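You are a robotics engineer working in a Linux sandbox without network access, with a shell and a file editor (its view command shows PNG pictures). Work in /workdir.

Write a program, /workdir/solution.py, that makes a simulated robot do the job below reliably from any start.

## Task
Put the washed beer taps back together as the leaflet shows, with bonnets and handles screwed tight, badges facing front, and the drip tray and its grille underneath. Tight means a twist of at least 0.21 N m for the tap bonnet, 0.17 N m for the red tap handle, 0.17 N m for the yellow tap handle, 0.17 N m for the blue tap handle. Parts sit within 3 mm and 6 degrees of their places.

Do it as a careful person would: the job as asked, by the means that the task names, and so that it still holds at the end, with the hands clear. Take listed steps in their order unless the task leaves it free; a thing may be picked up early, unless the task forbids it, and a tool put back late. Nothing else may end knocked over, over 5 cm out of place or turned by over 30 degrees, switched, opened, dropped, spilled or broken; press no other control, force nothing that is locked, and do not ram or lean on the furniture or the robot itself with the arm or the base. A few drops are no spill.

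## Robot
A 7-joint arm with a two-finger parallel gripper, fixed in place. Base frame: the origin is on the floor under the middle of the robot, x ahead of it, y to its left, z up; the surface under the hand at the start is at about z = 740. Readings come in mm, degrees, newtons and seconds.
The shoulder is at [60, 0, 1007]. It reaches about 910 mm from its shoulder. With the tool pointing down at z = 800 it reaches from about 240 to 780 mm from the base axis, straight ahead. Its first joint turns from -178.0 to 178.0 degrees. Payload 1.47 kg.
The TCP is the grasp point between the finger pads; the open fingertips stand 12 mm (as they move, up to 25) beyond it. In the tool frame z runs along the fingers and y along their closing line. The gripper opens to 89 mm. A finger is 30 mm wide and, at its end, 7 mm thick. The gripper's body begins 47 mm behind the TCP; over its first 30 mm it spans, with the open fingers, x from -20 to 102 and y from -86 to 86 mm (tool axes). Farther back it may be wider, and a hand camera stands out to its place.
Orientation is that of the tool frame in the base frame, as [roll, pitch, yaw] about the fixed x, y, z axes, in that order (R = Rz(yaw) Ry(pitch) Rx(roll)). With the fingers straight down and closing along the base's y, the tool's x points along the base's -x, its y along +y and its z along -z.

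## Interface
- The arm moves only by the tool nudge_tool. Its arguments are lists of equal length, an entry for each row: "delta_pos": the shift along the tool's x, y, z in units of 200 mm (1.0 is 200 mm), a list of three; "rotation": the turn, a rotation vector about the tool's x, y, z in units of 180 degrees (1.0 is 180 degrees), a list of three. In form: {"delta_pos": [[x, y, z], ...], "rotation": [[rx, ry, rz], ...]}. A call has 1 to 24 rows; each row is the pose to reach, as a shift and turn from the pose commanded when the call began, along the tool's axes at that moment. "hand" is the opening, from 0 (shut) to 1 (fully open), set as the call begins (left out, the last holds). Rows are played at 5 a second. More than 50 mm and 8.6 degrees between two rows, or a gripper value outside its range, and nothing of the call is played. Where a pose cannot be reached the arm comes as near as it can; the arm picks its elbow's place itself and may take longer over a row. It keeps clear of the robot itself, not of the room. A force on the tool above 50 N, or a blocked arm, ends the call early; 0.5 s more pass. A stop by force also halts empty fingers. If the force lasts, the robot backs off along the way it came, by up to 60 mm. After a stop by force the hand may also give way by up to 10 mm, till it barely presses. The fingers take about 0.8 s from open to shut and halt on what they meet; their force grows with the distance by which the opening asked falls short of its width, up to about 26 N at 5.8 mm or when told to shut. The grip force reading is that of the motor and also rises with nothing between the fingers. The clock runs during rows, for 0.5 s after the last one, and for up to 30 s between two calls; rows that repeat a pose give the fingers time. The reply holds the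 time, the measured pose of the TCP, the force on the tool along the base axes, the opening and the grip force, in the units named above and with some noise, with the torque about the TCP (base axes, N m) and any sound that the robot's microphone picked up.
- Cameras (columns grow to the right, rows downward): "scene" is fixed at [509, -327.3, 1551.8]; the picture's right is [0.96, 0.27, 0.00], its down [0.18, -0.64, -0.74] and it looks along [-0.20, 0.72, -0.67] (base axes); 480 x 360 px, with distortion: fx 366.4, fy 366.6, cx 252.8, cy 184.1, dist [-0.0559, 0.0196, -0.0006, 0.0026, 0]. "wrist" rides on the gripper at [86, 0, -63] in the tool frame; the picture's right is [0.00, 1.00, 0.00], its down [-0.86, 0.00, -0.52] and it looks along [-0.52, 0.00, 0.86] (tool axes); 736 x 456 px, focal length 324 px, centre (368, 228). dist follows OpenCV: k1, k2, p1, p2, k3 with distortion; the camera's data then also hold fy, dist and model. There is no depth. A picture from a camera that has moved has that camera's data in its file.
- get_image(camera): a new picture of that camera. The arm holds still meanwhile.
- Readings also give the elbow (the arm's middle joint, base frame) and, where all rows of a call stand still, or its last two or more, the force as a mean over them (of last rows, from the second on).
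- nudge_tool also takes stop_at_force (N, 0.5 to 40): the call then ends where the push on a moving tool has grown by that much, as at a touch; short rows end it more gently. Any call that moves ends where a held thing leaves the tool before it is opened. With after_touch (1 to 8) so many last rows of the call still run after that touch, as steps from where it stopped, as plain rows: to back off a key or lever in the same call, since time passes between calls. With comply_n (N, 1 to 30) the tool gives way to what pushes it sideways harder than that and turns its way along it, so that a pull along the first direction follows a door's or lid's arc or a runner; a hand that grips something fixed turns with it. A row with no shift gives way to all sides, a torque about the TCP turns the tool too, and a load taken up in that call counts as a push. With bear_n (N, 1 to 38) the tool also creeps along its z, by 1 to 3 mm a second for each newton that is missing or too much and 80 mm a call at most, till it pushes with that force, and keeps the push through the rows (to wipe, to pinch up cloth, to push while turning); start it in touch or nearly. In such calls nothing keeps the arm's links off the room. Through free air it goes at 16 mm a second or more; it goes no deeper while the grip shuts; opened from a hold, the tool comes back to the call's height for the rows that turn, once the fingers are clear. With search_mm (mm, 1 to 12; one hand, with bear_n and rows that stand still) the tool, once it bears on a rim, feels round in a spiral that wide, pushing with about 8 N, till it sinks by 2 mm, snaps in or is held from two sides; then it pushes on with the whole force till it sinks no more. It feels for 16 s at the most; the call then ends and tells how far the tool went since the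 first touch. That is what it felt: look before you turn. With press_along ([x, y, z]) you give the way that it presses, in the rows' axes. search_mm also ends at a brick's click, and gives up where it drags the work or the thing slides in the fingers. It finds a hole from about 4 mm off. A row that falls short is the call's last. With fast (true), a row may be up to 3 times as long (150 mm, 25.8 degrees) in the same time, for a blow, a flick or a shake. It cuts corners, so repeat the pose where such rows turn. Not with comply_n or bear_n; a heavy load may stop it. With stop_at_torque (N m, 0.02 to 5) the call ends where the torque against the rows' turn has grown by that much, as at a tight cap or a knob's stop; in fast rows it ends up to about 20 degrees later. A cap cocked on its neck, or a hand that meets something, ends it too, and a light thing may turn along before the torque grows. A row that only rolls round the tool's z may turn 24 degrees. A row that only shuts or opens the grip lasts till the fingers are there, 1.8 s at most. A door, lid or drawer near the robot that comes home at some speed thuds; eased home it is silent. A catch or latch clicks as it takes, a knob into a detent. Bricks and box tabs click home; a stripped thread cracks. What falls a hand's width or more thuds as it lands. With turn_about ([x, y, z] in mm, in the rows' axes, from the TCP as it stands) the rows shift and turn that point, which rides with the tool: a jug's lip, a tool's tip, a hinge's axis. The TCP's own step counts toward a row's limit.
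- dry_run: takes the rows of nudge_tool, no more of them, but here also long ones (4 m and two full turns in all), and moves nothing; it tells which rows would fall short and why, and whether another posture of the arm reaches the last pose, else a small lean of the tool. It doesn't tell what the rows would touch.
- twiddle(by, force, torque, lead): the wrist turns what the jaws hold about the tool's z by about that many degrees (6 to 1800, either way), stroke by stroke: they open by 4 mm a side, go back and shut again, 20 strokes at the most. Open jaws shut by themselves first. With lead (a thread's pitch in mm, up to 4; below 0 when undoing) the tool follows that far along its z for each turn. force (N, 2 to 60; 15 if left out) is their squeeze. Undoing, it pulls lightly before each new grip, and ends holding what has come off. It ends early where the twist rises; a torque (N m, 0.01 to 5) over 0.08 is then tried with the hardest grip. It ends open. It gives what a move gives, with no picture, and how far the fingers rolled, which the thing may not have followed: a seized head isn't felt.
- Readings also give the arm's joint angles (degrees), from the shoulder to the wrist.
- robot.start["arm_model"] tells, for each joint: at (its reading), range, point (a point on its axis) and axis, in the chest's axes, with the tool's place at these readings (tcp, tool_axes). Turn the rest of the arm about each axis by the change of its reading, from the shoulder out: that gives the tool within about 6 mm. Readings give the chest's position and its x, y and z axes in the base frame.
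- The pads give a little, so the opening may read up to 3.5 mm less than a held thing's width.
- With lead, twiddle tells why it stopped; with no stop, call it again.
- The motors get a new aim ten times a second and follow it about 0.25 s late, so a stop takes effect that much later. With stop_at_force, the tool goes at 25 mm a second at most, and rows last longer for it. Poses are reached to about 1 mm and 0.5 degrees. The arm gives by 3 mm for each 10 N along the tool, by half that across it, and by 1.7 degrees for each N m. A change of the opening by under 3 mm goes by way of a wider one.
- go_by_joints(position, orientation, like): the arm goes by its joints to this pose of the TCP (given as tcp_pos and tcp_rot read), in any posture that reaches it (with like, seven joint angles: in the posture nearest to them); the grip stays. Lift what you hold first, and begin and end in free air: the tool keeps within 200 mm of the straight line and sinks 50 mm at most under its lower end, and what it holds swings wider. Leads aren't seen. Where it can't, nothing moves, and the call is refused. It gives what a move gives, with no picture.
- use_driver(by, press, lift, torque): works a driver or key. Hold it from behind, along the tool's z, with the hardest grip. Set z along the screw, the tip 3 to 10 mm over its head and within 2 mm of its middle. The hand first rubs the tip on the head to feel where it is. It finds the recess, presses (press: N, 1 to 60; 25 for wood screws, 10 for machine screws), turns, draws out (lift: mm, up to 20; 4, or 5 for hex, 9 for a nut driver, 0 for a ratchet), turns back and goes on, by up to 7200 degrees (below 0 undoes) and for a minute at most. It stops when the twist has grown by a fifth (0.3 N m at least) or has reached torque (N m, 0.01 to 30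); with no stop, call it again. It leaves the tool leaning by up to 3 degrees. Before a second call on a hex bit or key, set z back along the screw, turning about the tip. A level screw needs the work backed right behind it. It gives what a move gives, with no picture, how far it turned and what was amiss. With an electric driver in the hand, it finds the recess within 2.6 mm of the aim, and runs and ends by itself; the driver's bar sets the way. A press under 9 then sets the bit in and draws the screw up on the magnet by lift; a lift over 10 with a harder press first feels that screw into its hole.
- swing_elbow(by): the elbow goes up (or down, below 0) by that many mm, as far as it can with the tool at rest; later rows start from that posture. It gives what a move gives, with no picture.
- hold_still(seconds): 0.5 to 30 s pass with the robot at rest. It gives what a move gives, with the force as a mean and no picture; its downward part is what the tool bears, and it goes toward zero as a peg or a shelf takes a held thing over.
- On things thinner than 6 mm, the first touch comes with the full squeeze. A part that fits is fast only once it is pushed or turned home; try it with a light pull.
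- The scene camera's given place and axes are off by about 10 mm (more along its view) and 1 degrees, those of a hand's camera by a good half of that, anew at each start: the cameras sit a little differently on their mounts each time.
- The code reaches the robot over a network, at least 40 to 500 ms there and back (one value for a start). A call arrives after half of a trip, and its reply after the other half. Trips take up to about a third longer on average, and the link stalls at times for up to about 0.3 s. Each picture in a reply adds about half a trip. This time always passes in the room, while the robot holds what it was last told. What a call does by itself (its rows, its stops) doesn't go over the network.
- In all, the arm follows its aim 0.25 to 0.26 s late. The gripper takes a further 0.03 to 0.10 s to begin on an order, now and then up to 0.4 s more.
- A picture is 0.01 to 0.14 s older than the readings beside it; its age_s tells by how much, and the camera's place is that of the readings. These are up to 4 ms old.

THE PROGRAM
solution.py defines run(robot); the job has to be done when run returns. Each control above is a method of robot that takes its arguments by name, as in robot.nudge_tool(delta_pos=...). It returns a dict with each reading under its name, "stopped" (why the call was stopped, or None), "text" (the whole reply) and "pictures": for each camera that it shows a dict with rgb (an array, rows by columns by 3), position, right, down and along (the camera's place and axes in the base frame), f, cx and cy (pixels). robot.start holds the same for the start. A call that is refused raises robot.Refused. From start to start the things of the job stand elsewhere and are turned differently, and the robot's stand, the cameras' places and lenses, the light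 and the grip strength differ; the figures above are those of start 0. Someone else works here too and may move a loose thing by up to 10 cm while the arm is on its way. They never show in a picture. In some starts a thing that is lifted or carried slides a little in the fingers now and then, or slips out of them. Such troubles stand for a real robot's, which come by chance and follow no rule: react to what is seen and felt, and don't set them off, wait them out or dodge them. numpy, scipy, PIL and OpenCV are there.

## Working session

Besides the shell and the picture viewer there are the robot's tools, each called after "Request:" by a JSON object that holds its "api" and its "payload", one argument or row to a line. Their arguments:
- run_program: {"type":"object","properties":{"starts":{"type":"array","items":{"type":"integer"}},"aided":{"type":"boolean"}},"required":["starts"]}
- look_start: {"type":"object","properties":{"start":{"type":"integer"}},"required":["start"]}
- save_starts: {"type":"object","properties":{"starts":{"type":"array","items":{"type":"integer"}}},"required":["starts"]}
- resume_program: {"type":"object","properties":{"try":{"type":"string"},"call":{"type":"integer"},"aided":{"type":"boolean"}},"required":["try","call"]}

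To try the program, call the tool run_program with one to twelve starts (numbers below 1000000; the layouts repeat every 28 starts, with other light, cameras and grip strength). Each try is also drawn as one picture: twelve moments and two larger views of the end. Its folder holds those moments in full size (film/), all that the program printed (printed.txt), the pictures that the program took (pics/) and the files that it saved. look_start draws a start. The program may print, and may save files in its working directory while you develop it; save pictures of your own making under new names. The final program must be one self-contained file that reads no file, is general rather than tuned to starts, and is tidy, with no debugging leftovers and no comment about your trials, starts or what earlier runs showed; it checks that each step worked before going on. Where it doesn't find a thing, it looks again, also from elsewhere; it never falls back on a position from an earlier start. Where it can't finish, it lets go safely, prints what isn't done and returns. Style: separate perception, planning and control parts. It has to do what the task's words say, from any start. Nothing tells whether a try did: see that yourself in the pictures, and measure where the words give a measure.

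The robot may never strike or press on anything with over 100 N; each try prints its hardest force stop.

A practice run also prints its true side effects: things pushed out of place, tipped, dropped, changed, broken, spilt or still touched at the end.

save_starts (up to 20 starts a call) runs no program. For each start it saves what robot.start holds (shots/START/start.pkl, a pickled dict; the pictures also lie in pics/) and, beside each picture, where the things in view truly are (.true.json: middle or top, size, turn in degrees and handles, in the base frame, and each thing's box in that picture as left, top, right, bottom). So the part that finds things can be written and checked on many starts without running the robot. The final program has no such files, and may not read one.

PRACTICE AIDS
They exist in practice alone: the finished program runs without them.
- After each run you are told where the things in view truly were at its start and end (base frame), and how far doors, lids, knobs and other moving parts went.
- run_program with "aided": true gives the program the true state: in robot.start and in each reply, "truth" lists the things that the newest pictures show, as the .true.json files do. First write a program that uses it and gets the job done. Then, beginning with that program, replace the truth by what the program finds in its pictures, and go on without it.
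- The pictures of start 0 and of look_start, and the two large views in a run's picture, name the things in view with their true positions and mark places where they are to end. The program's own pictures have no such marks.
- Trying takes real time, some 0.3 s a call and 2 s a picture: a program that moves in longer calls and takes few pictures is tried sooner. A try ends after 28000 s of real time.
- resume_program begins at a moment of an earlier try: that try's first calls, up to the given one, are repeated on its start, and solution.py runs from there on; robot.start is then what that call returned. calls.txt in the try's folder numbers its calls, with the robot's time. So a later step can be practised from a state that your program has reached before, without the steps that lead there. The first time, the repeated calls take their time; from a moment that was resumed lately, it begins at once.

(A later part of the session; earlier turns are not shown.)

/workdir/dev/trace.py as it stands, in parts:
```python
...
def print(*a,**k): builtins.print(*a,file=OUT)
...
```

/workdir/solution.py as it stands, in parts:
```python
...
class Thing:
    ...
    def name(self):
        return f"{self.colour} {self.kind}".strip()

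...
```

```bash
cd /workdir && cat src/80_fitting.py src/90_run.py
```

```text
# ======================================================================================
# Control: fitting the parts
# ======================================================================================

THREAD_PITCH, THREAD_LENGTH = 1.5, 4.5
TIGHT = {"bonnet": 0.21, "handle": 0.17}
SNUG, MARGIN = 0.12, 0.03
SLACK = {"badge": 7.5, "bonnet": 4.0, "handle": 4.0, "tray": 4.0, "grille": 4.5}
DEEPEST = {"badge": 6.0, "bonnet": 3.5, "handle": 3.5}
FUNNEL_HEIGHT, PUSHER_REACH, HOLDER_PLAY = 12.3, 16.5, 2.0


class Fitter:
    """Puts one part in its place, makes it fast, and checks that it is there."""

    def __init__(self, hand, kind, tap):
        self.hand, self.arm, self.scene = hand, hand.arm, hand.scene
        self.kind, self.tap, self.seat = kind, tap, hand.scene.seat(kind, tap)
        self.turned, self.felt_home = 0.0, False

    @property
    def thing(self):
        return self.hand.thing or self.scene.fitted(self.kind, self.tap)

    def place(self):
        """Put the held part on its seat and let go; False if that can't be done the way it is held."""
        hand, kind, thing = self.hand, self.kind, self.thing
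        placing = hand.bring(lambda pose: plan_placing(self.scene, thing, self.tap, pose), entry_height(kind))
        if placing is None:
            return False
        height = self.insert(placing.pose)
        self.turned, self.felt_home = 0.0, kind not in SCREWED and abs(height) < 2.5
        if placing.stroke:
            self.stroke(placing.stroke, 15.0, stop_at_torque=SNUG)
        note(self.arm, f"lets go off {(self.arm.pose.point - placing.pose.point) @ self.seat.axes}")
        self.arm.heard_thud = False
        hand.release({"tray": 13, "grille": 9}.get(kind, 7))
        thing.frame, thing.fitted_at = self.seat @ Frame.flat(-TRAY_STAGE * (kind == "tray"), 0, 0), self.tap
        return True

    def insert(self, seated):
        """Lower the part till it can be let go; returns how far it is over its seat or its thread."""
        hand, kind = self.hand, self.kind
        if kind == "grille":
            height, level = hand.lower(seated, 4), self.seat.axes[:, :2]
            self.arm.trim(seated.shifted(-HOLDER_PLAY / 2 * (height < SLACK[kind]) * level[:, 0]), level)
            return height
        slack = SLACK.get(kind, STUD_TOP - SEAT[kind] - 8.0)
        if kind == "badge":
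            height, slack = hand.feel_in(seated, self.seat, slack, 5, BADGE_NUDGES), FUNNEL_HEIGHT
            if hand.load_has_moved() and abs(self.seat.inner(self.thing.frame.origin)[0]) > SOCKET_HALF[0] - 3.0:
                raise Trouble("it has swung past its socket")
        else:
            height = hand.feel_in(seated.raised(THREAD_LENGTH * (kind in SCREWED)), self.seat, slack, 8, ROUND_NUDGES)
        if height >= slack:
            raise Trouble("it does not go in")
        if height < -DEEPEST.get(kind, np.inf):
            raise Trouble("it does not meet its seat")
        return height

    def find(self, thing):
        """Search for a lost thing. It counts as put in if it has dropped onto its seat or its thread."""
        mine = thing.kind == self.kind
        if mine and self.kind in RINGS and np.hypot(*self.seat.inner(thing.middle)[:2]) < 15 and self.feels_seated():
            self.scene.things.append(thing)
        elif self.hand.search(thing, self.seat):
            *aside, height = self.seat.inner(thing.frame.origin)
            note(self.arm, f"found {self.scene.tower.inner(thing.middle)} axis {thing.axis}")
            if not mine or np.hypot(*aside) > 2.0 or abs(height) > 2.5 + THREAD_LENGTH * (self.kind in SCREWED):
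                return
        else:
            return
        thing.frame, thing.fitted_at = self.seat, self.tap
        self.felt_home, self.arm.heard_thud = self.kind not in SCREWED, False

    def finish(self):
        """Bring the part from where it was put to where it has to be, and check that."""
        {"bonnet": self.tighten, "handle": self.tighten, "tray": self.push_home, "grille": self.bed_in}.get(
            self.kind, self.confirm)()

    def shows_seated(self, views):
        found, support = refined(self.thing, views, "z")
        note(self.arm, f"inspect {found.name} {self.seat.inner(found.frame.origin)} support {support:.2f}")
        return support > 0.4 and abs(self.seat.inner(found.frame.origin)[2]) < 2.5

    def feels_seated(self):
        """Shut the fingers round the stud just over a ring's seat; True if the ring is between them."""
        arm, opening = self.arm, WIDTH[self.kind] + 8
        regrip = plan_regrip(self.scene, self.thing or Thing(self.kind, self.seat), self.tap)
        if regrip is None:
            return False
        self.hand.back_off()
        self.hand.travel(regrip.pose.raised(entry_height(self.kind)), opening)
        width = arm.set_opening(0.0) if self.hand.lower(regrip.pose.raised(1.5), 5, below=0.0) < 3.0 else 0.0
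        note(arm, f"inspect by pinch {width:.1f}")
        arm.set_opening(opening)
        self.hand.back_off()
        return abs(width - WIDTH[self.kind]) < 3.0

    def confirm(self):
        """Rise clear of the part. Unless it was felt to arrive and not heard to fall, it has to be found on its seat."""
        arm, kind = self.arm, self.kind
        if np.linalg.norm(arm.aim.point - self.thing.middle) < 50:
            arm.move(arm.aim.raised(55 if kind == "badge" else entry_height(kind)), step=20.0)
        if self.felt_home and not arm.heard_thud:
            return
        if not (self.feels_seated() if kind in RINGS else self.shows_seated([arm.look()])
                or self.shows_seated(self.hand.look_at(self.seat.outer(HEIGHT[kind] * UP)))):
            self.scene.lose(self.thing)
            raise Trouble("it is not in its place")

    def stroke(self, angle, step, **options):
        """Shut the fingers and turn the part clockwise by up to an angle; True if it went all the way."""
        arm, start = self.arm, self.arm.aim
        turns = np.linspace(0, angle, int(np.ceil(angle / step)) + 1)
        rows = [start.turned_about(self.seat.origin, -turn).raised(-THREAD_PITCH * turn / 360) for turn in turns]
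        free = arm.play(rows[:1] + rows, 0.0, fast=abs(start.pitch) > 0.1, **options)
        note(arm, f"{self.turned:.0f} + {start.yaw - arm.aim.yaw:.0f} pitch {arm.aim.pitch:.0f}")
        self.turned += start.yaw - arm.aim.yaw
        if abs(arm.opening - WIDTH[self.kind]) > 3.0:
            raise Slipped(arm.tool)
        return free

    def next_stroke(self, strokes, angle, step, **options):
        """Open the fingers, turn them back, and make a stroke."""
        arm = self.arm
        start = strokes.pose.raised(max(THREAD_LENGTH - THREAD_PITCH * self.turned / 360, 0.0))
        back = start.yaw - arm.aim.yaw
        shares = np.linspace(1, 0, int(abs(back) / 21) + 2)[1:]
        rows = [start.turned_about(self.seat.origin, -back * share) for share in shares]
        if not arm.play([arm.aim] + rows, WIDTH[self.kind] + 8, fast=True):
            raise Trouble("the hand does not turn freely round it")
        return self.stroke(min(angle, strokes.stroke), step, **options)

    def run_down(self, strokes):
        """Turn the part till its twist is over what counts as tight; False if it never gets so."""
        for _ in range(int(1800 / strokes.stroke) + 2):
            if not self.next_stroke(strokes, LONGEST_STROKE, 17.0, stop_at_torque=SNUG):
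                self.next_stroke(strokes, 88, 22.0, stop_at_torque=TIGHT[self.kind] + MARGIN)
                if "torque" in self.arm.stopped:
                    return True
        return False

    def tighten(self):
        """A stroke that is stopped springs back, so the last ones are let slip in the pads."""
        arm, kind, thing = self.arm, self.kind, self.thing
        strokes = plan_regrip(self.scene, thing, self.tap)
        if strokes is None:
            raise Hopeless("there is no room to turn it")
        if abs(strokes.pose.pitch - arm.aim.pitch) > 1.5 or np.linalg.norm(strokes.pose.point - arm.aim.point) > 25:
            self.hand.back_off()
            self.hand.travel(strokes.pose.raised(entry_height(kind) + THREAD_LENGTH), WIDTH[kind] + 8)
            if self.hand.lower(strokes.pose.raised(THREAD_LENGTH), 6, below=0.0) > 3.0:
                raise Trouble("the fingers do not get round it")
        try:
            if not self.run_down(strokes):
                raise Hopeless("it does not get tight")
            self.felt_home = self.turned > 0.85 * 360 * THREAD_LENGTH / THREAD_PITCH
            for _ in range(3):
                spy(arm, kind)
                self.next_stroke(strokes, 66, 22.0)
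                if arm.reading["ft_torque"][2] >= TIGHT[kind] + MARGIN:
                    break
        except Slipped:
            self.scene.lose(thing)
            raise
        finally:
            arm.set_opening(WIDTH[kind] + 8)
        spy(arm, kind)
        self.confirm()

    def push_home(self):
        """Push the tray to the back of its holder with the shut fingertips."""
        arm, tower, tray = self.arm, self.scene.tower, self.thing
        self.hand.back_off()
        pusher = plan_pusher(self.scene, tray)
        self.hand.travel(pusher.raised(35), 0.0)
        arm.move(pusher, step=15.0)
        arm.go(pusher.shifted(55 * tower.axes[:, 0]), step=4.0, stop_at_force=8)
        front = tower.inner(arm.pose.point)[0]
        note(arm, f"pushed {tower.inner(arm.pose.point)}")
        arm.move(pusher, pusher.raised(35), step=15.0)
        short = TRAY_X - TRAY_HALF[0] - PUSHER_REACH - front
        tray.frame = self.seat @ Frame.flat(-short * (abs(short) > 2.0), 0, 0)
        if abs(short) > 2.0:
            raise Trouble("it does not slide home in its holder")

    def touch(self, pose):
        """Lower the open fingers onto the grille on both sides of a fin; returns how high it lies there."""
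        arm, hand = self.arm, self.hand
        if np.linalg.norm(pose.point - arm.aim.point) > 40:
            hand.back_off()
            hand.travel(pose.raised(HOVER["grille"]), WIDTH["grille"] + 9)
        else:
            arm.move(arm.aim.raised(7.0), pose.at_height(arm.aim.point[2] + 7.0), step=6.0)
        height = hand.lower(pose, 3)
        note(arm, f"grille end at {height:.1f}")
        return height

    def slide(self, shift):
        """Take the grille by the fin that is between the fingers and move it a little."""
        try:
            if self.arm.set_opening(0.0) > WIDTH["grille"] / 2:
                self.arm.go(self.arm.aim.shifted(shift), step=1.5, stop_at_force=6)
        finally:
            self.arm.set_opening(WIDTH["grille"] + 9)

    def bed_in(self):
        """Feel how the grille lies, and slide it downhill for as long as an edge rests on the tray's rim."""
        arm, back, pulled = self.arm, self.seat.axes[:, 0], False
        ends = [grip.pose.raised(-TIP_LIFT) for grip in pan_grips(self.thing, arm.aim.pitch if arm.aim.bent_up else -55, False)]
        for _ in range(7):
            ends.sort(key=lambda end: np.linalg.norm(end.point - arm.aim.point))
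            heights = [self.touch(end) for end in ends]
            if min(heights) < -2.5 or max(heights) > 15.0:
                break
            if max(heights) < SLACK["grille"]:
                self.hand.back_off()
                return Fitter(self.hand, "tray", self.tap).push_home() if pulled else None
            low, high = (ends[index] for index in np.argsort(heights))
            slope = self.touch(high.shifted(-22 * back)) - self.touch(high)
            across = 2.5 * np.sign(slope) * (abs(slope) > 1.2)
            along = 1.5 * unit(low.point - high.point) * (np.ptp(heights) > 4.0)
            self.slide(across * back + along)
            ends, pulled = [end.shifted(along) for end in ends], pulled or across < 0
        self.scene.lose(self.thing)
        raise Trouble("it does not lie level in the tray")


# ======================================================================================
# The job
# ======================================================================================

LOWER_PARTS = ("washer", "seal", "bonnet", "collar")
AFTER_BADGES = ([(kind, "blue") for kind in LOWER_PARTS + ("handle",)]
                + [(kind, tap) for tap in ("yellow", "red") for kind in LOWER_PARTS]
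                + [("handle", "yellow"), ("handle", "red"), ("tray", "holder"), ("grille", "holder")])
MOST_TRIES = 10


def steps(scene):
    return [("badge", tap) for tap in plan_badges(scene)] + AFTER_BADGES


def do_step(hand, kind, tap):
    """Fit one part; returns None, or why that could not be done."""
    scene, fitter, trouble, reason = hand.scene, Fitter(hand, kind, tap), None, "no grip suits it"
    for _ in range(MOST_TRIES):
        try:
            if trouble:
                hand.recover(trouble, tap)
                trouble = None
            while scene.lost:
                fitter.find(scene.lost[-1])
                scene.lost.pop()
            if not fitter.thing:
                hand.fetch(kind, tap)
                if not fitter.place():
                    hand.set_down(tap)
                    continue
            fitter.finish()
            return None
        except (Trouble, hand.arm.robot.Refused) as problem:
            trouble, reason = problem, str(problem)
            print(f"Setback with the {kind} ({tap}): {reason}.")
            note(hand.arm, f"TROUBLE {trouble} at {hand.scene.tower.inner(hand.arm.pose.point)}")
            spy(hand.arm, kind)
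            if isinstance(trouble, Hopeless):
                break
    hand.let_go(trouble, tap)
    return reason


def do_steps(hand, undone, last_round):
    """Do these steps in their order, striking off each that is done and noting the reason if not.

    Handles would bar the way to the badges' sockets, so they wait for a badge till the last round.
    """
    blocked = set()
    for kind, tap in list(undone):
        waits = kind == "handle" and not last_round and any(other == "badge" for other, _ in undone)
        undone[kind, tap] = "a part before it is not in place" if waits or tap in blocked else do_step(hand, kind, tap)
        if undone[kind, tap] is None:
            del undone[kind, tap]
        elif kind != "badge":
            blocked.add(tap)


def run(robot):
    arm = Arm(robot)
    try:
        hand = Hand(arm, first_survey(arm))
        hand.look_elsewhere()
    except (Trouble, robot.Refused) as problem:
        print(f"Nothing is done: {problem}.")
        return
    undone = dict.fromkeys(steps(hand.scene))
    for last_round in (False, True):
        do_steps(hand, undone, last_round)
    hand.park()
    for (kind, tap), reason in undone.items():
        print(f"Not done: the {kind} ({tap}), because {reason}.")
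    if not undone:
        print("All parts are in place, and the bonnets and handles are tight.")
```

```bash
cd /workdir && cp -r src v/src_e18 && awk 'length>120 {print FILENAME":"FNR": "length": "$0}' src/*.py | grep -v -E ":\s*(note\(|spy\(|print\('      )"
```

```text
src/45_things.py:72: 123:         return {"bonnet": bonnet_shape, "handle": handle_shape, "tray": tray_shape, "grille": grille_shape}[self.kind](eye)
src/45_things.py:91: 131:             return [Solid.rod((0, 0, 0), (0, 0, height / 2), 9.5), Solid.rod((0, 0, height / 2), (0, 0, height), RADIUS["handle"])]
src/45_things.py:268: 123:     maps = [(yaw, edge_votes(field, plan, outline, yaw) * (dark == (kind == "grille"))) for yaw in np.arange(-90, 90, 2.0)]
src/47_fallen.py:11: 126:         (old, seen_old), (new, seen_new) = (plan.draw(one, against_wood(one.smooth, wood), height) for one in (earlier, view))
src/47_fallen.py:47: 132:             points, ahead = (view.on_level(view.project(guess.frame.outer(outline[:, :3] + step * outline[:, 3:])), spot[2] + level)
src/47_fallen.py:71: 129:         return thing.frame.outer(line(0.35 * HEIGHT[kind] * UP, 0.85 * HEIGHT[kind] * UP, 0.5)[:, :3]) + 0.85 * RADIUS[kind] * UP
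src/47_fallen.py:102: 125:         painted = [(side, colour) for side, tones in sides for colour, paint in paints(tones).items() if np.any(paint > 0.1)]
src/47_fallen.py:121: 124:     fits = [refined(replace(thing, frame=seat @ Frame.flat(0, 0, rise)), views, "z") for rise in np.arange(0, top + 2, 3.0)]
src/47_fallen.py:130: 133:     pads = Frame(tool.outer((fingertip_depth(view.opening) - 6) * UP), np.column_stack([np.cross(closing, upward), closing, upward]))
src/47_fallen.py:141: 122:     swings = np.arange(-30, 31, 3) if thing.kind == "badge" else np.arange(-6, 7) * (1.5 if thing.kind == "handle" else 3)
src/48_room.py:61: 126:     blocks = [Solid.rod((0, 0, 0), (0, 0, PEG_HEIGHT), 4.0).within(thing.frame) for thing in racked if thing.kind == "handle"]
src/50_scene.py:61: 125:                 if all(np.linalg.norm(other.frame.origin - slot.origin) > 20 for other in self.things if other is not badge)]
src/50_scene.py:69: 131:             if room[index] > HEIGHT[thing.kind] / 2 + 15 and all(np.linalg.norm(self.spots[index] - spot) > 70 for spot in chosen):
src/50_scene.py:90: 134:             found += [fit for fit in find_sleeves(views, self.wood, plan, SEAT["tray"]) if self.on_plate(fit[0])] if self.lost else []
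src/50_scene.py:106: 135:         self.clutter, self.spots = find_clutter(self.first_views, self.wood, self.tower, self.leaflet, self.first_things + self.things)
src/50_scene.py:133: 124:         known = Space([self.leaflet] + [solid for thing in self.things for solid in thing.solids if thing.kind not in PANS])
src/50_scene.py:138: 134:                 on_rack = any(np.linalg.norm(spot - first.frame.origin) < 40 for first in self.first_things if first.kind in COLOURED)
src/50_scene.py:164: 124:         clash, views = 0.5 * max(ramp(cut, 3.0, 7.0), ramp(sunk, 1.5, 7.0)), self.open_views(self.first_views, found.middle)
src/50_scene.py:165: 138:         if not views or any(first.kind == found.kind and np.linalg.norm(first.middle - found.middle) < 15 for first in self.first_things):
src/50_scene.py:175: 121:                  for slot in self.free_slots(thing) if thing.kind == "badge" and np.linalg.norm(slot.origin - spot) < 50]
src/60_reach.py:87: 127:     rest += [Solid.block((-20, 20), (-50, 50), (-90, -47)).balls(20), Solid.block((-37, 37), (-50, 50), (-160, -80)).balls(37),
src/60_reach.py:88: 128:              Solid.block((-56, -26), (-17, 17), (-116, -80)).balls(15), Solid.block((70, 102), (-13, 13), (-94, -62)).balls(13),
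src/60_reach.py:89: 122:              Solid.block((30, 80), (-13, 13), (-115, -80)).balls(13), Solid.rod((0, 0, -140), (0, 0, -300), 43).balls(43)]
src/60_reach.py:109: 124:             balls.append(np.vstack([np.column_stack([pose.frame.outer(self.hand[:, :3]), self.hand[:, 3]]), posture.balls]))
src/60_reach.py:140: 122:                      for back in (35, 90, 170) for pull in (0, 0.35 * back, 0.8 * back) for rise in (0, 0.4 * back, back)]
src/60_reach.py:179: 121:         hubs = [replace(start.towards(goal, share), point=hub + 380 * heading(azimuth(start.towards(goal, share).point)))
src/65_grips.py:11: 122: PITCHES = {"ring": (0, -10, -20, -30, -40, -44, -48, -51, -54, -58, -62), "bonnet": (0, -8, -16, -24, -34, -45, -55, -62),
src/65_grips.py:66: 126:     return [Grip(pinch(point, yaw, pitch, width), width + PLAY[kind] - 5 * cramped, HOVER[kind] - 10 * cramped, 1.5 * cramped)
src/65_grips.py:75: 123:                  WIDTH["badge"] + PLAY["badge"], HOVER["badge"] - 25 * cramped, 0.05 * abs(slant) + 0.02 * abs(pitch + 30))
src/65_grips.py:108: 122:         level = pinch((lift - rise) * UP - side * (ahead - behind) / 2 * heading(yaw), yaw, pitch, width, side * PAD_HALF)
src/65_grips.py:184: 129:         options = [Placing(seated, clearance(seated)) for seated in (seating(seat, held, bent) for bent in (pose.bent_up, True))]
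src/65_grips.py:217: 124:         if gap > 0.3 and lowest_fingertip(grip.pose, width) > scene.floor + 0.3 and room(width).clearance(grip.pose) > -1.0:
src/65_grips.py:221: 125:             misses = sum(abs(wrap(missed.yaw - grip.pose.yaw, 180)) < 2 * near and abs(missed.pitch - grip.pose.pitch) < near
src/65_grips.py:260: 124:     return max(poses, key=lambda pose: min(1.0, room.clearance(pose, pose.raised(35), pose.shifted(33 * tower.axes[:, 0]))))
src/65_grips.py:274: 133:     return min(permutations(TAP_Y), key=lambda order: sum(cost(colour, frozenset(order[:i])) ** 2 for i, colour in enumerate(order)))
src/65_grips.py:289: 124:             found.append((rest.overturned, tool.shifted(-rest.middle * [1, 1, 0] - np.min(balls[:, 2] - balls[:, 3]) * UP)))
src/70_arm.py:37: 127:     AFTER_STOP, PER_MOVE, READING = (np.diag(np.repeat(spreads, 3)) ** 2 for spreads in ((1.0, 0.2), (0.15, 0.0), (1.0, 0.15)))
src/75_hand.py:11: 123: SIDES = [(70, 0), (0, 0), (-70, 0), (120, 0), (-120, 0), (70, -70), (-70, 70), (0, 110), (0, -110), (90, -140), (-90, 140)]
src/75_hand.py:18: 124: BADGE_NUDGES = [sign * np.array(nudge) for nudge in ((0, 2.5, 0), (0, 0, 3), (1.5, 0, 0), (0, 4.5, 0), (0, 0, 6), (3, 0, 0))
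src/75_hand.py:120: 123:             hub = Pose(SHOULDER * [1, 1, 0] + radius * heading(side) + (self.scene.floor + height) * UP, side - 180, pitch)
src/75_hand.py:167: 123:             row = (Pose(point + (55 + back / 3) * UP - (35 + back) * heading(yaw), yaw, back / 8) for back in (0, 65, 130))
src/75_hand.py:168: 128:             poses.append(max((within_reach(unwound(pose)) for pose in row), key=lambda pose: room.clearance(pose) > WELL_CLEAR))
src/75_hand.py:253: 126:             self.search(Thing(kind, Frame(scene.survey[0].point, np.eye(3)), tap * (kind in COLOURED)), scene.seat(kind, tap))
src/75_hand.py:263: 123:                 return self.grasp(thing, replace(grip, pose=Pose.of(thing.frame @ hold, grip.pose.yaw, grip.pose.bent_up)))
src/75_hand.py:343: 124:                 lowest, pending = height, [trial.shifted((arm.pose.point - trial.point) * [1, 1, 0]), trial, *nudged, trial]
src/80_fitting.py:101: 121:         """Rise clear of the part. Unless it was felt to arrive and not heard to fall, it has to be found on its seat."""
src/80_fitting.py:211: 128:         ends = [grip.pose.raised(-TIP_LIFT) for grip in pan_grips(self.thing, arm.aim.pitch if arm.aim.bent_up else -55, False)]
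```

```bash
cd /workdir && cat > dev/unused.py <<'E'
import ast,re,collections
src=open('solution.py').read()
t=ast.parse(src)
loads=collections.Counter()
for n in ast.walk(t):
    if isinstance(n,ast.Name) and isinstance(n.ctx,ast.Load): loads[n.id]+=1
    if isinstance(n,ast.Attribute) and isinstance(n.ctx,ast.Load): loads[n.attr]+=1
defs=[]
for n in t.body:
    if isinstance(n,(ast.FunctionDef,ast.ClassDef)): defs.append((n.name,n.lineno))
    if isinstance(n,ast.ClassDef):
        for m in n.body:
            if isinstance(m,ast.FunctionDef) and not m.name.startswith('__'): defs.append((m.name,m.lineno))
    if isinstance(n,ast.Assign):
        for x in ast.walk(n):
            if isinstance(x,ast.Name) and isinstance(x.ctx,ast.Store): defs.append((x.id,n.lineno))
    if isinstance(n,(ast.Import,ast.ImportFrom)):
        for a in n.names: defs.append(((a.asname or a.name).split('.')[0],n.lineno))
for d,l in defs:
    if not loads[d]: print('unused',d,l)
# unused locals / args
for f in ast.walk(t):
    if isinstance(f,ast.FunctionDef):
        st={x.id for x in ast.walk(f) if isinstance(x,ast.Name) and isinstance(x.ctx,ast.Store)}|{a.arg for a in f.args.args}
        ld={x.id for x in ast.walk(f) if isinstance(x,ast.Name) and isinstance(x.ctx,ast.Load)}
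        u=st-ld-{'_','self','cls'}
        if u: print('locals',f.name,f.lineno,u)
# undefined globals
import builtins,symtable
tab=symtable.symtable(src,'s','exec')
g={s.get_name() for s in tab.get_symbols() if s.is_assigned() or s.is_imported()}
def walk(x):
    for s in x.get_symbols():
        if s.is_global() and s.is_referenced() and s.get_name() not in g and not hasattr(builtins,s.get_name()): print('undefined',s.get_name(),x.get_name())
    for c in x.get_children(): walk(c)
walk(tab)
E
python dev/unused.py; sed -n 1,60p solution.py; grep -n "#" solution.py | grep -v "=====" | head -80
```

```text
unused darkness 599
unused run 2782
locals box_outline 437 {'along'}
locals tray_shape 821 {'eye'}
locals leaflet_shape 1108 {'eye'}
locals plan_clearing 1893 {'_tap'}
"""Put the washed beer taps back together in the order of their leaflet.

Lengths are in mm, angles in degrees and forces in N. The tower's frame has its origin on the
column's axis, x towards the back, y to the left as seen from the front, and the base's z.
"""
import time
from contextlib import suppress
from copy import copy
from dataclasses import dataclass, replace
from functools import lru_cache
from heapq import heappop, heappush
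from itertools import islice, permutations, product, takewhile

import cv2
import numpy as np
from scipy.optimize import least_squares
from scipy.sparse.csgraph import dijkstra
from scipy.spatial.transform import Rotation

# ======================================================================================
# Shapes of the things (heights are counted from the bench top)
# ======================================================================================

NOMINAL_BENCH_Z = 740.0

PLATE_X, PLATE_Y, PLATE_TOP = (-159.0, 44.0), 130.0, 4.0
RAIL_X, RAIL_Y, RAIL_TOP = (-62.0, -54.0), (110.0, 120.0), 15.0
STUD_X, STUD_RADIUS, STUD_TOP, NECK_TOP = -72.0, 4.75, 258.0, 210.0
SOCKET_HALF, SOCKET_FOOT, SOCKET_TOP = (11.0, 16.0), 212.0, 228.0
BAR_RADIUS, BAR_HALF, BAR_HEIGHT, COLUMN_RADIUS = 27.0, 112.0, 185.0, 27.0
SPOUT_X, SPOUT_HEIGHT = -108.0, 149.0
TAP_Y = {"red": 76.0, "yellow": 0.0, "blue": -76.0}

RINGS, SCREWED, PANS = ("washer", "seal", "collar"), ("bonnet", "handle"), ("tray", "grille")
COLOURED = ("handle", "badge")
RADIUS = {"washer": 9.5, "seal": 9.5, "collar": 9.5, "bonnet": 15.0, "handle": 12.4, "badge": 29.0}
HEIGHT = {"washer": 10.0, "seal": 8.0, "collar": 12.0, "bonnet": 30.0, "handle": 84.0, "badge": 78.0,
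          "tray": 24.0, "grille": 22.0}
SEAT = {"washer": 210.0, "seal": 220.0, "collar": 231.0, "bonnet": 201.0, "handle": 243.0, "badge": 214.0,
        "tray": 5.0, "grille": 19.0}
RACK_TOP, RACK_SEAT, PEG_HEIGHT = {"handle": 14.0, "badge": 20.0}, 6.0, 14.0
BONNET_BORE, FERRULE = 12.0, 16.0
BADGE_CENTRE, BADGE_HALF, BADGE_STEM = 49.0, 6.0, (((4.5, 10.0), (0.0, 12.0)), ((5.5, 14.0), (12.0, 23.0)))
TRAY_HALF, TRAY_WALL, TRAY_X = (45.0, 108.0), 3.0, -106.2
GRILLE_HALF, GRILLE_TOP, FIN_Y, FIN_HALF = (40.5, 103.5), 5.0, 88.5, (22.0, 2.5)
LEAFLET_HALF, LEAFLET_LENGTH, LEAFLET_LEAN, LEAFLET_FOOT = 210.0, 300.0, 30.0, 6.0


# ======================================================================================
# Geometry
# ======================================================================================

UP = np.array([0.0, 0.0, 1.0])
TOOL_DOWN = np.diag([-1.0, 1.0, -1.0])


def unit(v):
    return v / np.linalg.norm(v, axis=-1, keepdims=True)


21:# Shapes of the things (heights are counted from the bench top)
50:# Geometry
217:# Perception: pictures and the hand camera's calibration
389:# Perception: fitting known outlines to pictures
391:# An outline is an array of rows (point, tangent) in a thing's own frame. A shape is a function
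392:# that gives the outline that is seen from an eye, whose place is given in that frame too.
590:# Perception: the tower
674:# Perception: the loose things
949:# Perception: things that have fallen
1094:# Perception: what else stands on the bench
1163:# Perception: the whole scene
1346:# Planning: what the arm can reach without touching anything
1553:# Planning: how to hold the things
1674:# Planning: how to bring the things to their seats
1909:# Control: the arm
2095:# Control: looking round, fetching and carrying
2098:# Tool poses in the tower's frame (point, yaw, pitch) from which the whole work place is seen.
2103:# Turns of the hand and shifts to the left with which one spot is looked at, the most wanted first.
2108:# Shifts along a seat's x and y, and turns about its z, with which a part that catches is tried again.
2506:# Control: fitting the parts
2726:# The job
```

```bash
cd /workdir && grep -n "time\.\|darkness" src/*.py | head; sed -n 435,447p solution.py; sed -n 595,606p solution.py; sed -n 1888,1906p solution.py; for f in "45_things.py 70,73" "45_things.py 89,92" "45_things.py 266,269" "47_fallen.py 9,13" "47_fallen.py 45,49" "47_fallen.py 69,72" "47_fallen.py 100,103" "47_fallen.py 119,143" "48_room.py 59,63" "50_scene.py 58,70" "50_scene.py 88,91" "50_scene.py 104,107" "50_scene.py 131,140" "50_scene.py 162,176" "60_reach.py 85,90" "60_reach.py 107,110" "60_reach.py 138,141" "60_reach.py 177,181" "65_grips.py 10,14" "65_grips.py 64,77" "65_grips.py 106,109" "65_grips.py 182,185" "65_grips.py 215,223" "65_grips.py 257,261" "65_grips.py 272,275" "65_grips.py 287,290"; do set -- $f; echo "--- $1"; sed -n $2p src/$1; done
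```

```text
src/20_views.py:30:    """A picture of the hand camera, with the tool's pose and opening at that time."""
src/40_tower.py:11:def darkness(tones):
src/65_grips.py:141:    end = time.process_time() + seconds
src/65_grips.py:142:    return takewhile(lambda _: time.process_time() < end, items)


def box_outline(eye, low, high, spacing=2.0, foot=False):
    """The silhouette of a box, with or without the edges on which it stands."""
    bounds = np.array([low, high], float)
    facing = np.array([eye < bounds[0], eye > bounds[1]])
    edges = []
    for along, a, b in ((0, 1, 2), (1, 0, 2), (2, 0, 1)):
        for i, j in ((0, 0), (0, 1), (1, 0), (1, 1)):
            if facing[i, a] != facing[j, b] and (foot or b != 2 or j == 1):
                ends = bounds.copy()
                ends[:, a], ends[:, b] = bounds[i, a], bounds[j, b]
                edges.append(line(ends[0], ends[1], spacing))
    """1 for metal, black and white things, 0 for wood."""
    return ramp(tones[..., 2] - tones[..., 1], 0.12, 0.32)


def darkness(tones):
    return ramp(-tones[..., 0], 0.7, 1.15)


def dark_lines(tones, width):
    """1 for streaks that are darker than both their sides and under so many cells wide."""
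    lightness = np.ascontiguousarray(tones[..., 0])
    return ramp(cv2.morphologyEx(lightness, cv2.MORPH_BLACKHAT, np.ones((width, width), np.uint8)), 0.1, 0.45)
        if any(grip.cost < TIPPING_COST for grip in options):
            break
    return min(options, key=lambda grip: grip.cost, default=None)


def plan_clearing(scene, thing, _tap):
    """A rough grip for taking a thing that has rolled into a tight place into the open, or None."""
    if not thing.lying or thing.kind not in RINGS + SCREWED:
        return None
    options, long = [], thing.kind == "handle"
    for shift, turn in product((15, 30, 45) if long else [0], [0] if long else range(15, 180, 15)):
        change = thing.pivot @ Frame(-shift * thing.axis, turn_z(turn)) @ thing.pivot.inverse()
        supposed = scene.supposing(thing, change @ thing.frame)
        across = np.abs(heading(turn)) @ (WIDTH[thing.kind], HEIGHT[thing.kind], 0)
        options += [replace(grip, cost=grip.cost + 0.05 * abs(wrap(turn, 90)) + 0.05 * shift, rough=True)
                    for cramped, pitch in product((False, True), TURNING_PITCHES)
                    for grip in free_grips(*supposed, pitch, cramped, either_bend=True) if grip.opening > across + 6]
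    return min(options, key=lambda grip: grip.cost, default=None)

--- 45_things.py
        if self.kind == "badge":
            return badge_shape(eye, with_stem=self.lying)
        return {"bonnet": bonnet_shape, "handle": handle_shape, "tray": tray_shape, "grille": grille_shape}[self.kind](eye)

--- 45_things.py
                    + [Solid.block((-long, long), (y - thick, y + thick), (0, height)) for y in (-FIN_Y, FIN_Y)])
        if self.kind == "handle":
            return [Solid.rod((0, 0, 0), (0, 0, height / 2), 9.5), Solid.rod((0, 0, height / 2), (0, 0, height), RADIUS["handle"])]
        return [Solid.rod((0, 0, 0), (0, 0, height), RADIUS[self.kind])]
--- 45_things.py
    dark = cv2.blur(np.sum(np.multiply(tones, seen), axis=0) / count, (25, 25)) < -0.45
    outline = rectangle(*half, 0.0, corner=6.0, spacing=1.0)
    maps = [(yaw, edge_votes(field, plan, outline, yaw) * (dark == (kind == "grille"))) for yaw in np.arange(-90, 90, 2.0)]
    fits = []
--- 47_fallen.py
    for view in after:
        earlier = min(before, key=lambda other: np.linalg.norm(other.eye - view.eye))
        (old, seen_old), (new, seen_new) = (plan.draw(one, against_wood(one.smooth, wood), height) for one in (earlier, view))
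        seen = seen_old & seen_new
        if np.linalg.norm(earlier.eye - view.eye) < 8.0 and seen.sum() > 100:
--- 47_fallen.py
        for view, field in zip(views, fields):
            outline = guess.shape(guess.frame.inner(view.eye))
            points, ahead = (view.on_level(view.project(guess.frame.outer(outline[:, :3] + step * outline[:, 3:])), spot[2] + level)
                             for step in (0.0, 0.5))
            votes.append(edge_votes(field, plan, np.hstack([(points - spot) * [1, 1, 0], ahead - points])))
--- 47_fallen.py
    kind = thing.kind
    if thing.lying:
        return thing.frame.outer(line(0.35 * HEIGHT[kind] * UP, 0.85 * HEIGHT[kind] * UP, 0.5)[:, :3]) + 0.85 * RADIUS[kind] * UP
    return thing.middle + arc(HEIGHT[kind] / 2 * UP, 0.75 * RADIUS[kind])[:, :3]
--- 47_fallen.py
    if kind == "badge":
        sides = [(side, face_tones(side, views, wood)) for side in (thing, thing.reversed)]
        painted = [(side, colour) for side, tones in sides for colour, paint in paints(tones).items() if np.any(paint > 0.1)]
        if painted:
--- 47_fallen.py
    """A part on the upright through its seat, at the height that the views bear out best, and its support."""
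    top = 14.0 if thing.kind == "badge" else STUD_TOP - SEAT[thing.kind]
    fits = [refined(replace(thing, frame=seat @ Frame.flat(0, 0, rise)), views, "z") for rise in np.arange(0, top + 2, 3.0)]
    return max(fits, key=lambda fit: fit[1] - 0.002 * abs(seat.inner(fit[0].frame.origin)[2]))


def in_fingers(thing, view):
    """Where a held thing is, if it has slid or swung between the pads; None if it has not."""
    tool = view.tool
    closing = tool.axes[:, 1]
    upward = unit(UP - closing[2] * closing)
    pads = Frame(tool.outer((fingertip_depth(view.opening) - 6) * UP), np.column_stack([np.cross(closing, upward), closing, upward]))

    def moved(slide, swing):
        return pads @ Frame(-slide * UP, turn_by([0, swing, 0])) @ pads.inverse() @ thing.frame

    def rating(change):
        return backing(view, moved(*change), thing.shape) - 0.002 * abs(change[0]) - 0.005 * abs(change[1])

    unmoved = max(rating((slide, 0)) for slide in range(-3, 2))
    if unmoved >= (0.3 if thing.kind == "badge" else 0.5):
        return None
    swings = np.arange(-30, 31, 3) if thing.kind == "badge" else np.arange(-6, 7) * (1.5 if thing.kind == "handle" else 3)
    change = max(product(np.arange(-2.0, min(HEIGHT[thing.kind], 21.0)), swings), key=rating)
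    print('      in fingers', change, f'{unmoved:.2f} {rating(change):.2f}')
--- 48_room.py
        tops = np.where(distances.min(axis=0) < 110, np.minimum(tops, rack_tops), tops)

    blocks = [Solid.rod((0, 0, 0), (0, 0, PEG_HEIGHT), 4.0).within(thing.frame) for thing in racked if thing.kind == "handle"]
    tiles = np.add.outer(np.arange(len(tops)) // tile * 1000, np.arange(tops.shape[1]) // tile)
    for cells in (taken & (tiles == index) for index in np.unique(tiles[taken])):
--- 50_scene.py

    def free_slots(self, badge):
        return [slot for slot in self.slots
                if all(np.linalg.norm(other.frame.origin - slot.origin) > 20 for other in self.things if other is not badge)]

    def free_spots(self, thing):
        """A few roomy spots on the bench, neither very near to the robot nor far from it."""
        room = Space(self.solids(thing)).distance(self.spots + 3 * UP, 120.0)
        rating = room - 0.25 * np.abs(np.linalg.norm(self.spots[:, :2], axis=1) - 520)
        chosen = []
        for index in np.argsort(-rating):
            if room[index] > HEIGHT[thing.kind] / 2 + 15 and all(np.linalg.norm(self.spots[index] - spot) > 70 for spot in chosen):
                chosen.append(self.spots[index])
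--- 50_scene.py
        if set(kinds) & {*RINGS, "bonnet"}:
            found += find_sleeves(views, self.wood, plan)
            found += [fit for fit in find_sleeves(views, self.wood, plan, SEAT["tray"]) if self.on_plate(fit[0])] if self.lost else []
        if "handle" in kinds:
--- 50_scene.py
                self.things.append(thing)
                self.slots += [thing.frame] if thing.kind == "badge" else []
        self.clutter, self.spots = find_clutter(self.first_views, self.wood, self.tower, self.leaflet, self.first_things + self.things)

--- 50_scene.py
        news = np.max([changes(self.first_views, views, self.wood, plan, height) for height in (6, 18)], axis=0)
        _, _, stats, middles = cv2.connectedComponentsWithStats(np.uint8(news > 0.45))
        known = Space([self.leaflet] + [solid for thing in self.things for solid in thing.solids if thing.kind not in PANS])
        rated = []
        for area, middle in zip(stats[1:, cv2.CC_STAT_AREA], middles[1:]):
            spot = plan.point(*middle)
            if area > 12 and known.distance(spot + 5 * UP, 20.0) > 2.0:
                on_rack = any(np.linalg.norm(spot - first.frame.origin) < 40 for first in self.first_things if first.kind in COLOURED)
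                rated.append((np.linalg.norm(spot - near) + 250 * on_rack - 50 * np.log(min(area, 200)), spot))
        return [spot for _, spot in sorted(rated, key=lambda entry: entry[0])]
--- 50_scene.py
        cut = np.max(balls[:, 3] - Space(tower_solids(self.tower)).distance(balls[:, :3], 10.0))
        sunk = np.max(balls[:, 3] - balls[:, 2]) + self.floor
        clash, views = 0.5 * max(ramp(cut, 3.0, 7.0), ramp(sunk, 1.5, 7.0)), self.open_views(self.first_views, found.middle)
        if not views or any(first.kind == found.kind and np.linalg.norm(first.middle - found.middle) < 15 for first in self.first_things):
            return clash
        return max(np.median([backing(view, found.frame, found.shape) for view in views]) - 0.4, clash)

    def sight(self, thing, views, spot, standing=None):
        """The ways in which a lost thing may be at a spot, each with a rating, the best first."""
        views = self.open_views(views, spot)
        if len(views) < 2:
            return
        slots = [slot @ Frame.flat(0, 0, 0, 180 * (abs(wrap(slot.yaw - thing.frame.yaw)) > 90))
                 for slot in self.free_slots(thing) if thing.kind == "badge" and np.linalg.norm(slot.origin - spot) < 50]
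        fallen = [(found, support - self.doubt(found)) for found, support in find_fallen(thing, views, spot)]
--- 60_reach.py
                    Solid.block((-16, 16), (side * gap, side * (gap + 14)), (tip - 48, tip - 15)).balls(7)]
        rest.append(Solid.block((-15, 15), (side * (gap - 8), side * (gap + 42)), (-70, tip - 52)).balls(15))
    rest += [Solid.block((-20, 20), (-50, 50), (-90, -47)).balls(20), Solid.block((-37, 37), (-50, 50), (-160, -80)).balls(37),
             Solid.block((-56, -26), (-17, 17), (-116, -80)).balls(15), Solid.block((70, 102), (-13, 13), (-94, -62)).balls(13),
             Solid.block((30, 80), (-13, 13), (-115, -80)).balls(13), Solid.rod((0, 0, -140), (0, 0, -300), 43).balls(43)]
    return np.vstack(fingers) + [0, 0, 0, 1.0], np.vstack(rest) + [0, 0, 0, 5.0]
--- 60_reach.py
            if strict and not posture.possible:
                return OUT_OF_REACH
            balls.append(np.vstack([np.column_stack([pose.frame.outer(self.hand[:, :3]), self.hand[:, 3]]), posture.balls]))
        balls = np.array(balls)
--- 60_reach.py
            away = -heading(bearing(pose.axes[:, 2]))
            near += [pose.shifted(back * away + pull * inward + rise * UP)
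                     for back in (35, 90, 170) for pull in (0, 0.35 * back, 0.8 * back) for rise in (0, 0.4 * back, back)]
        return near
--- 60_reach.py
        """Waypoints of a short way over a few perches, as clear as can be had, or None."""
        hub = SHOULDER * [1, 1, 0] + (self.floor + 430) * UP
        hubs = [replace(start.towards(goal, share), point=hub + 380 * heading(azimuth(start.towards(goal, share).point)))
                for share in (0.0, 0.5, 1.0)]
        nodes = [start, goal] + self.perches(start) + self.perches(goal) + hubs
--- 65_grips.py
         "tray": 38.0, "grille": 32.0}
PITCHES = {"ring": (0, -10, -20, -30, -40, -44, -48, -51, -54, -58, -62), "bonnet": (0, -8, -16, -24, -34, -45, -55, -62),
           "handle": (0, -8, -16, -24, -32, -40, -50), "badge": (-30, -20, -40, -10, -50, -60), "tray": (0,),
           "grille": (-55, -50, -60)}
TURNING_PITCHES = (-62, -55, -45, -30, 0, 12, 20, 28, 36)
--- 65_grips.py
    height = {"bonnet": max(12.0, 5.0 + PAD_HALF * np.sin(np.radians(abs(pitch)))), "handle": 62.0}[kind]
    point = thing.middle + (height - HEIGHT[kind] / 2) * UP
    return [Grip(pinch(point, yaw, pitch, width), width + PLAY[kind] - 5 * cramped, HOVER[kind] - 10 * cramped, 1.5 * cramped)
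            for yaw in range(0, 360, 10)]


def badge_grips(thing, pitch, cramped):
    """Across the disc, from the side of its face; if cramped, also along a slanted diameter."""
    level = pinch(np.zeros(3), 180, pitch, WIDTH["badge"])
    level = level.shifted(7.0 * level.axes[:, 2]).frame
    return [Grip(unwound(Pose.of(thing.frame @ Frame(BADGE_CENTRE * UP, turn_by([slant, 0, 0])) @ level, 0.0)),
                 WIDTH["badge"] + PLAY["badge"], HOVER["badge"] - 25 * cramped, 0.05 * abs(slant) + 0.02 * abs(pitch + 30))
            for slant in (range(-40, 41, 10) if cramped else [0])]

--- 65_grips.py
    for slant, end, lift in product(slants, (0, 180), lifts):
        yaw = bearing(thing.axis @ tilt) + slant + end
        level = pinch((lift - rise) * UP - side * (ahead - behind) / 2 * heading(yaw), yaw, pitch, width, side * PAD_HALF)
        found.append(Grip(unwound(Pose.of(Frame(spot, tilt) @ level.frame, 0.0)), width + 14 - 7 * cramped,
--- 65_grips.py
        flip = 180.0 * (kind != "badge" and not faces_robot(thing.frame))
        seat = seat @ Frame.flat(-TRAY_STAGE * (kind == "tray"), 0, 0, flip)
        options = [Placing(seated, clearance(seated)) for seated in (seating(seat, held, bent) for bent in (pose.bent_up, True))]
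        return next((option for option in options if option.score > -1.5), None)
--- 65_grips.py
            grip = replace(grip, pose=postured(grip.pose), cost=grip.cost + 3.0)
        gap = room(grip.opening).clearance(*(grip.pose.raised(share * grip.hover) for share in (0, 0.5, 1.1)))
        if gap > 0.3 and lowest_fingertip(grip.pose, width) > scene.floor + 0.3 and room(width).clearance(grip.pose) > -1.0:
            posture = Posture.of(grip.pose)
            strain = 0.004 * abs(posture.twist + 60) + 0.1 * max(posture.stretch - 620, 0)
            squeeze = max(ENOUGH - gap, 0) + 0.05 * np.clip(20 - room(grip.opening).headroom(grip.pose), 0, 30)
            misses = sum(abs(wrap(missed.yaw - grip.pose.yaw, 180)) < 2 * near and abs(missed.pitch - grip.pose.pitch) < near
                         for missed in thing.missed_grips for near in (1, 12))
            found.append(replace(grip, cost=grip.cost + squeeze + strain + lean_cost(thing, pitch) + 4.0 * misses))
--- 65_grips.py
    tower, room = scene.tower, Room(scene.solids(tray), scene.floor, 0.0)
    start = tower.outer((TRAY_X - TRAY_HALF[0] - TRAY_STAGE - 20, 0, 12 + fingertip_depth(0)))
    poses = [unwound(Pose(start, tower.yaw - 90, pitch, 15.0)) for pitch in (0, -12, 12, -20, 20, -28, 28)]
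    return max(poses, key=lambda pose: min(1.0, room.clearance(pose, pose.raised(35), pose.shifted(33 * tower.axes[:, 0]))))

--- 65_grips.py
        return grip.cost if grip else NO_PLAN

    return min(permutations(TAP_Y), key=lambda order: sum(cost(colour, frozenset(order[:i])) ** 2 for i, colour in enumerate(order)))

--- 65_grips.py
        if stable.get(thing.kind, rest.lying or rest.axis[2] > 0) and -64 < tool.pitch < 45:
            balls = np.vstack([solid.balls(2.0) for solid in rest.solids])
            found.append((rest.overturned, tool.shifted(-rest.middle * [1, 1, 0] - np.min(balls[:, 2] - balls[:, 3]) * UP)))
    return [tool for _, tool in sorted(found, key=lambda entry: entry[0])]
```

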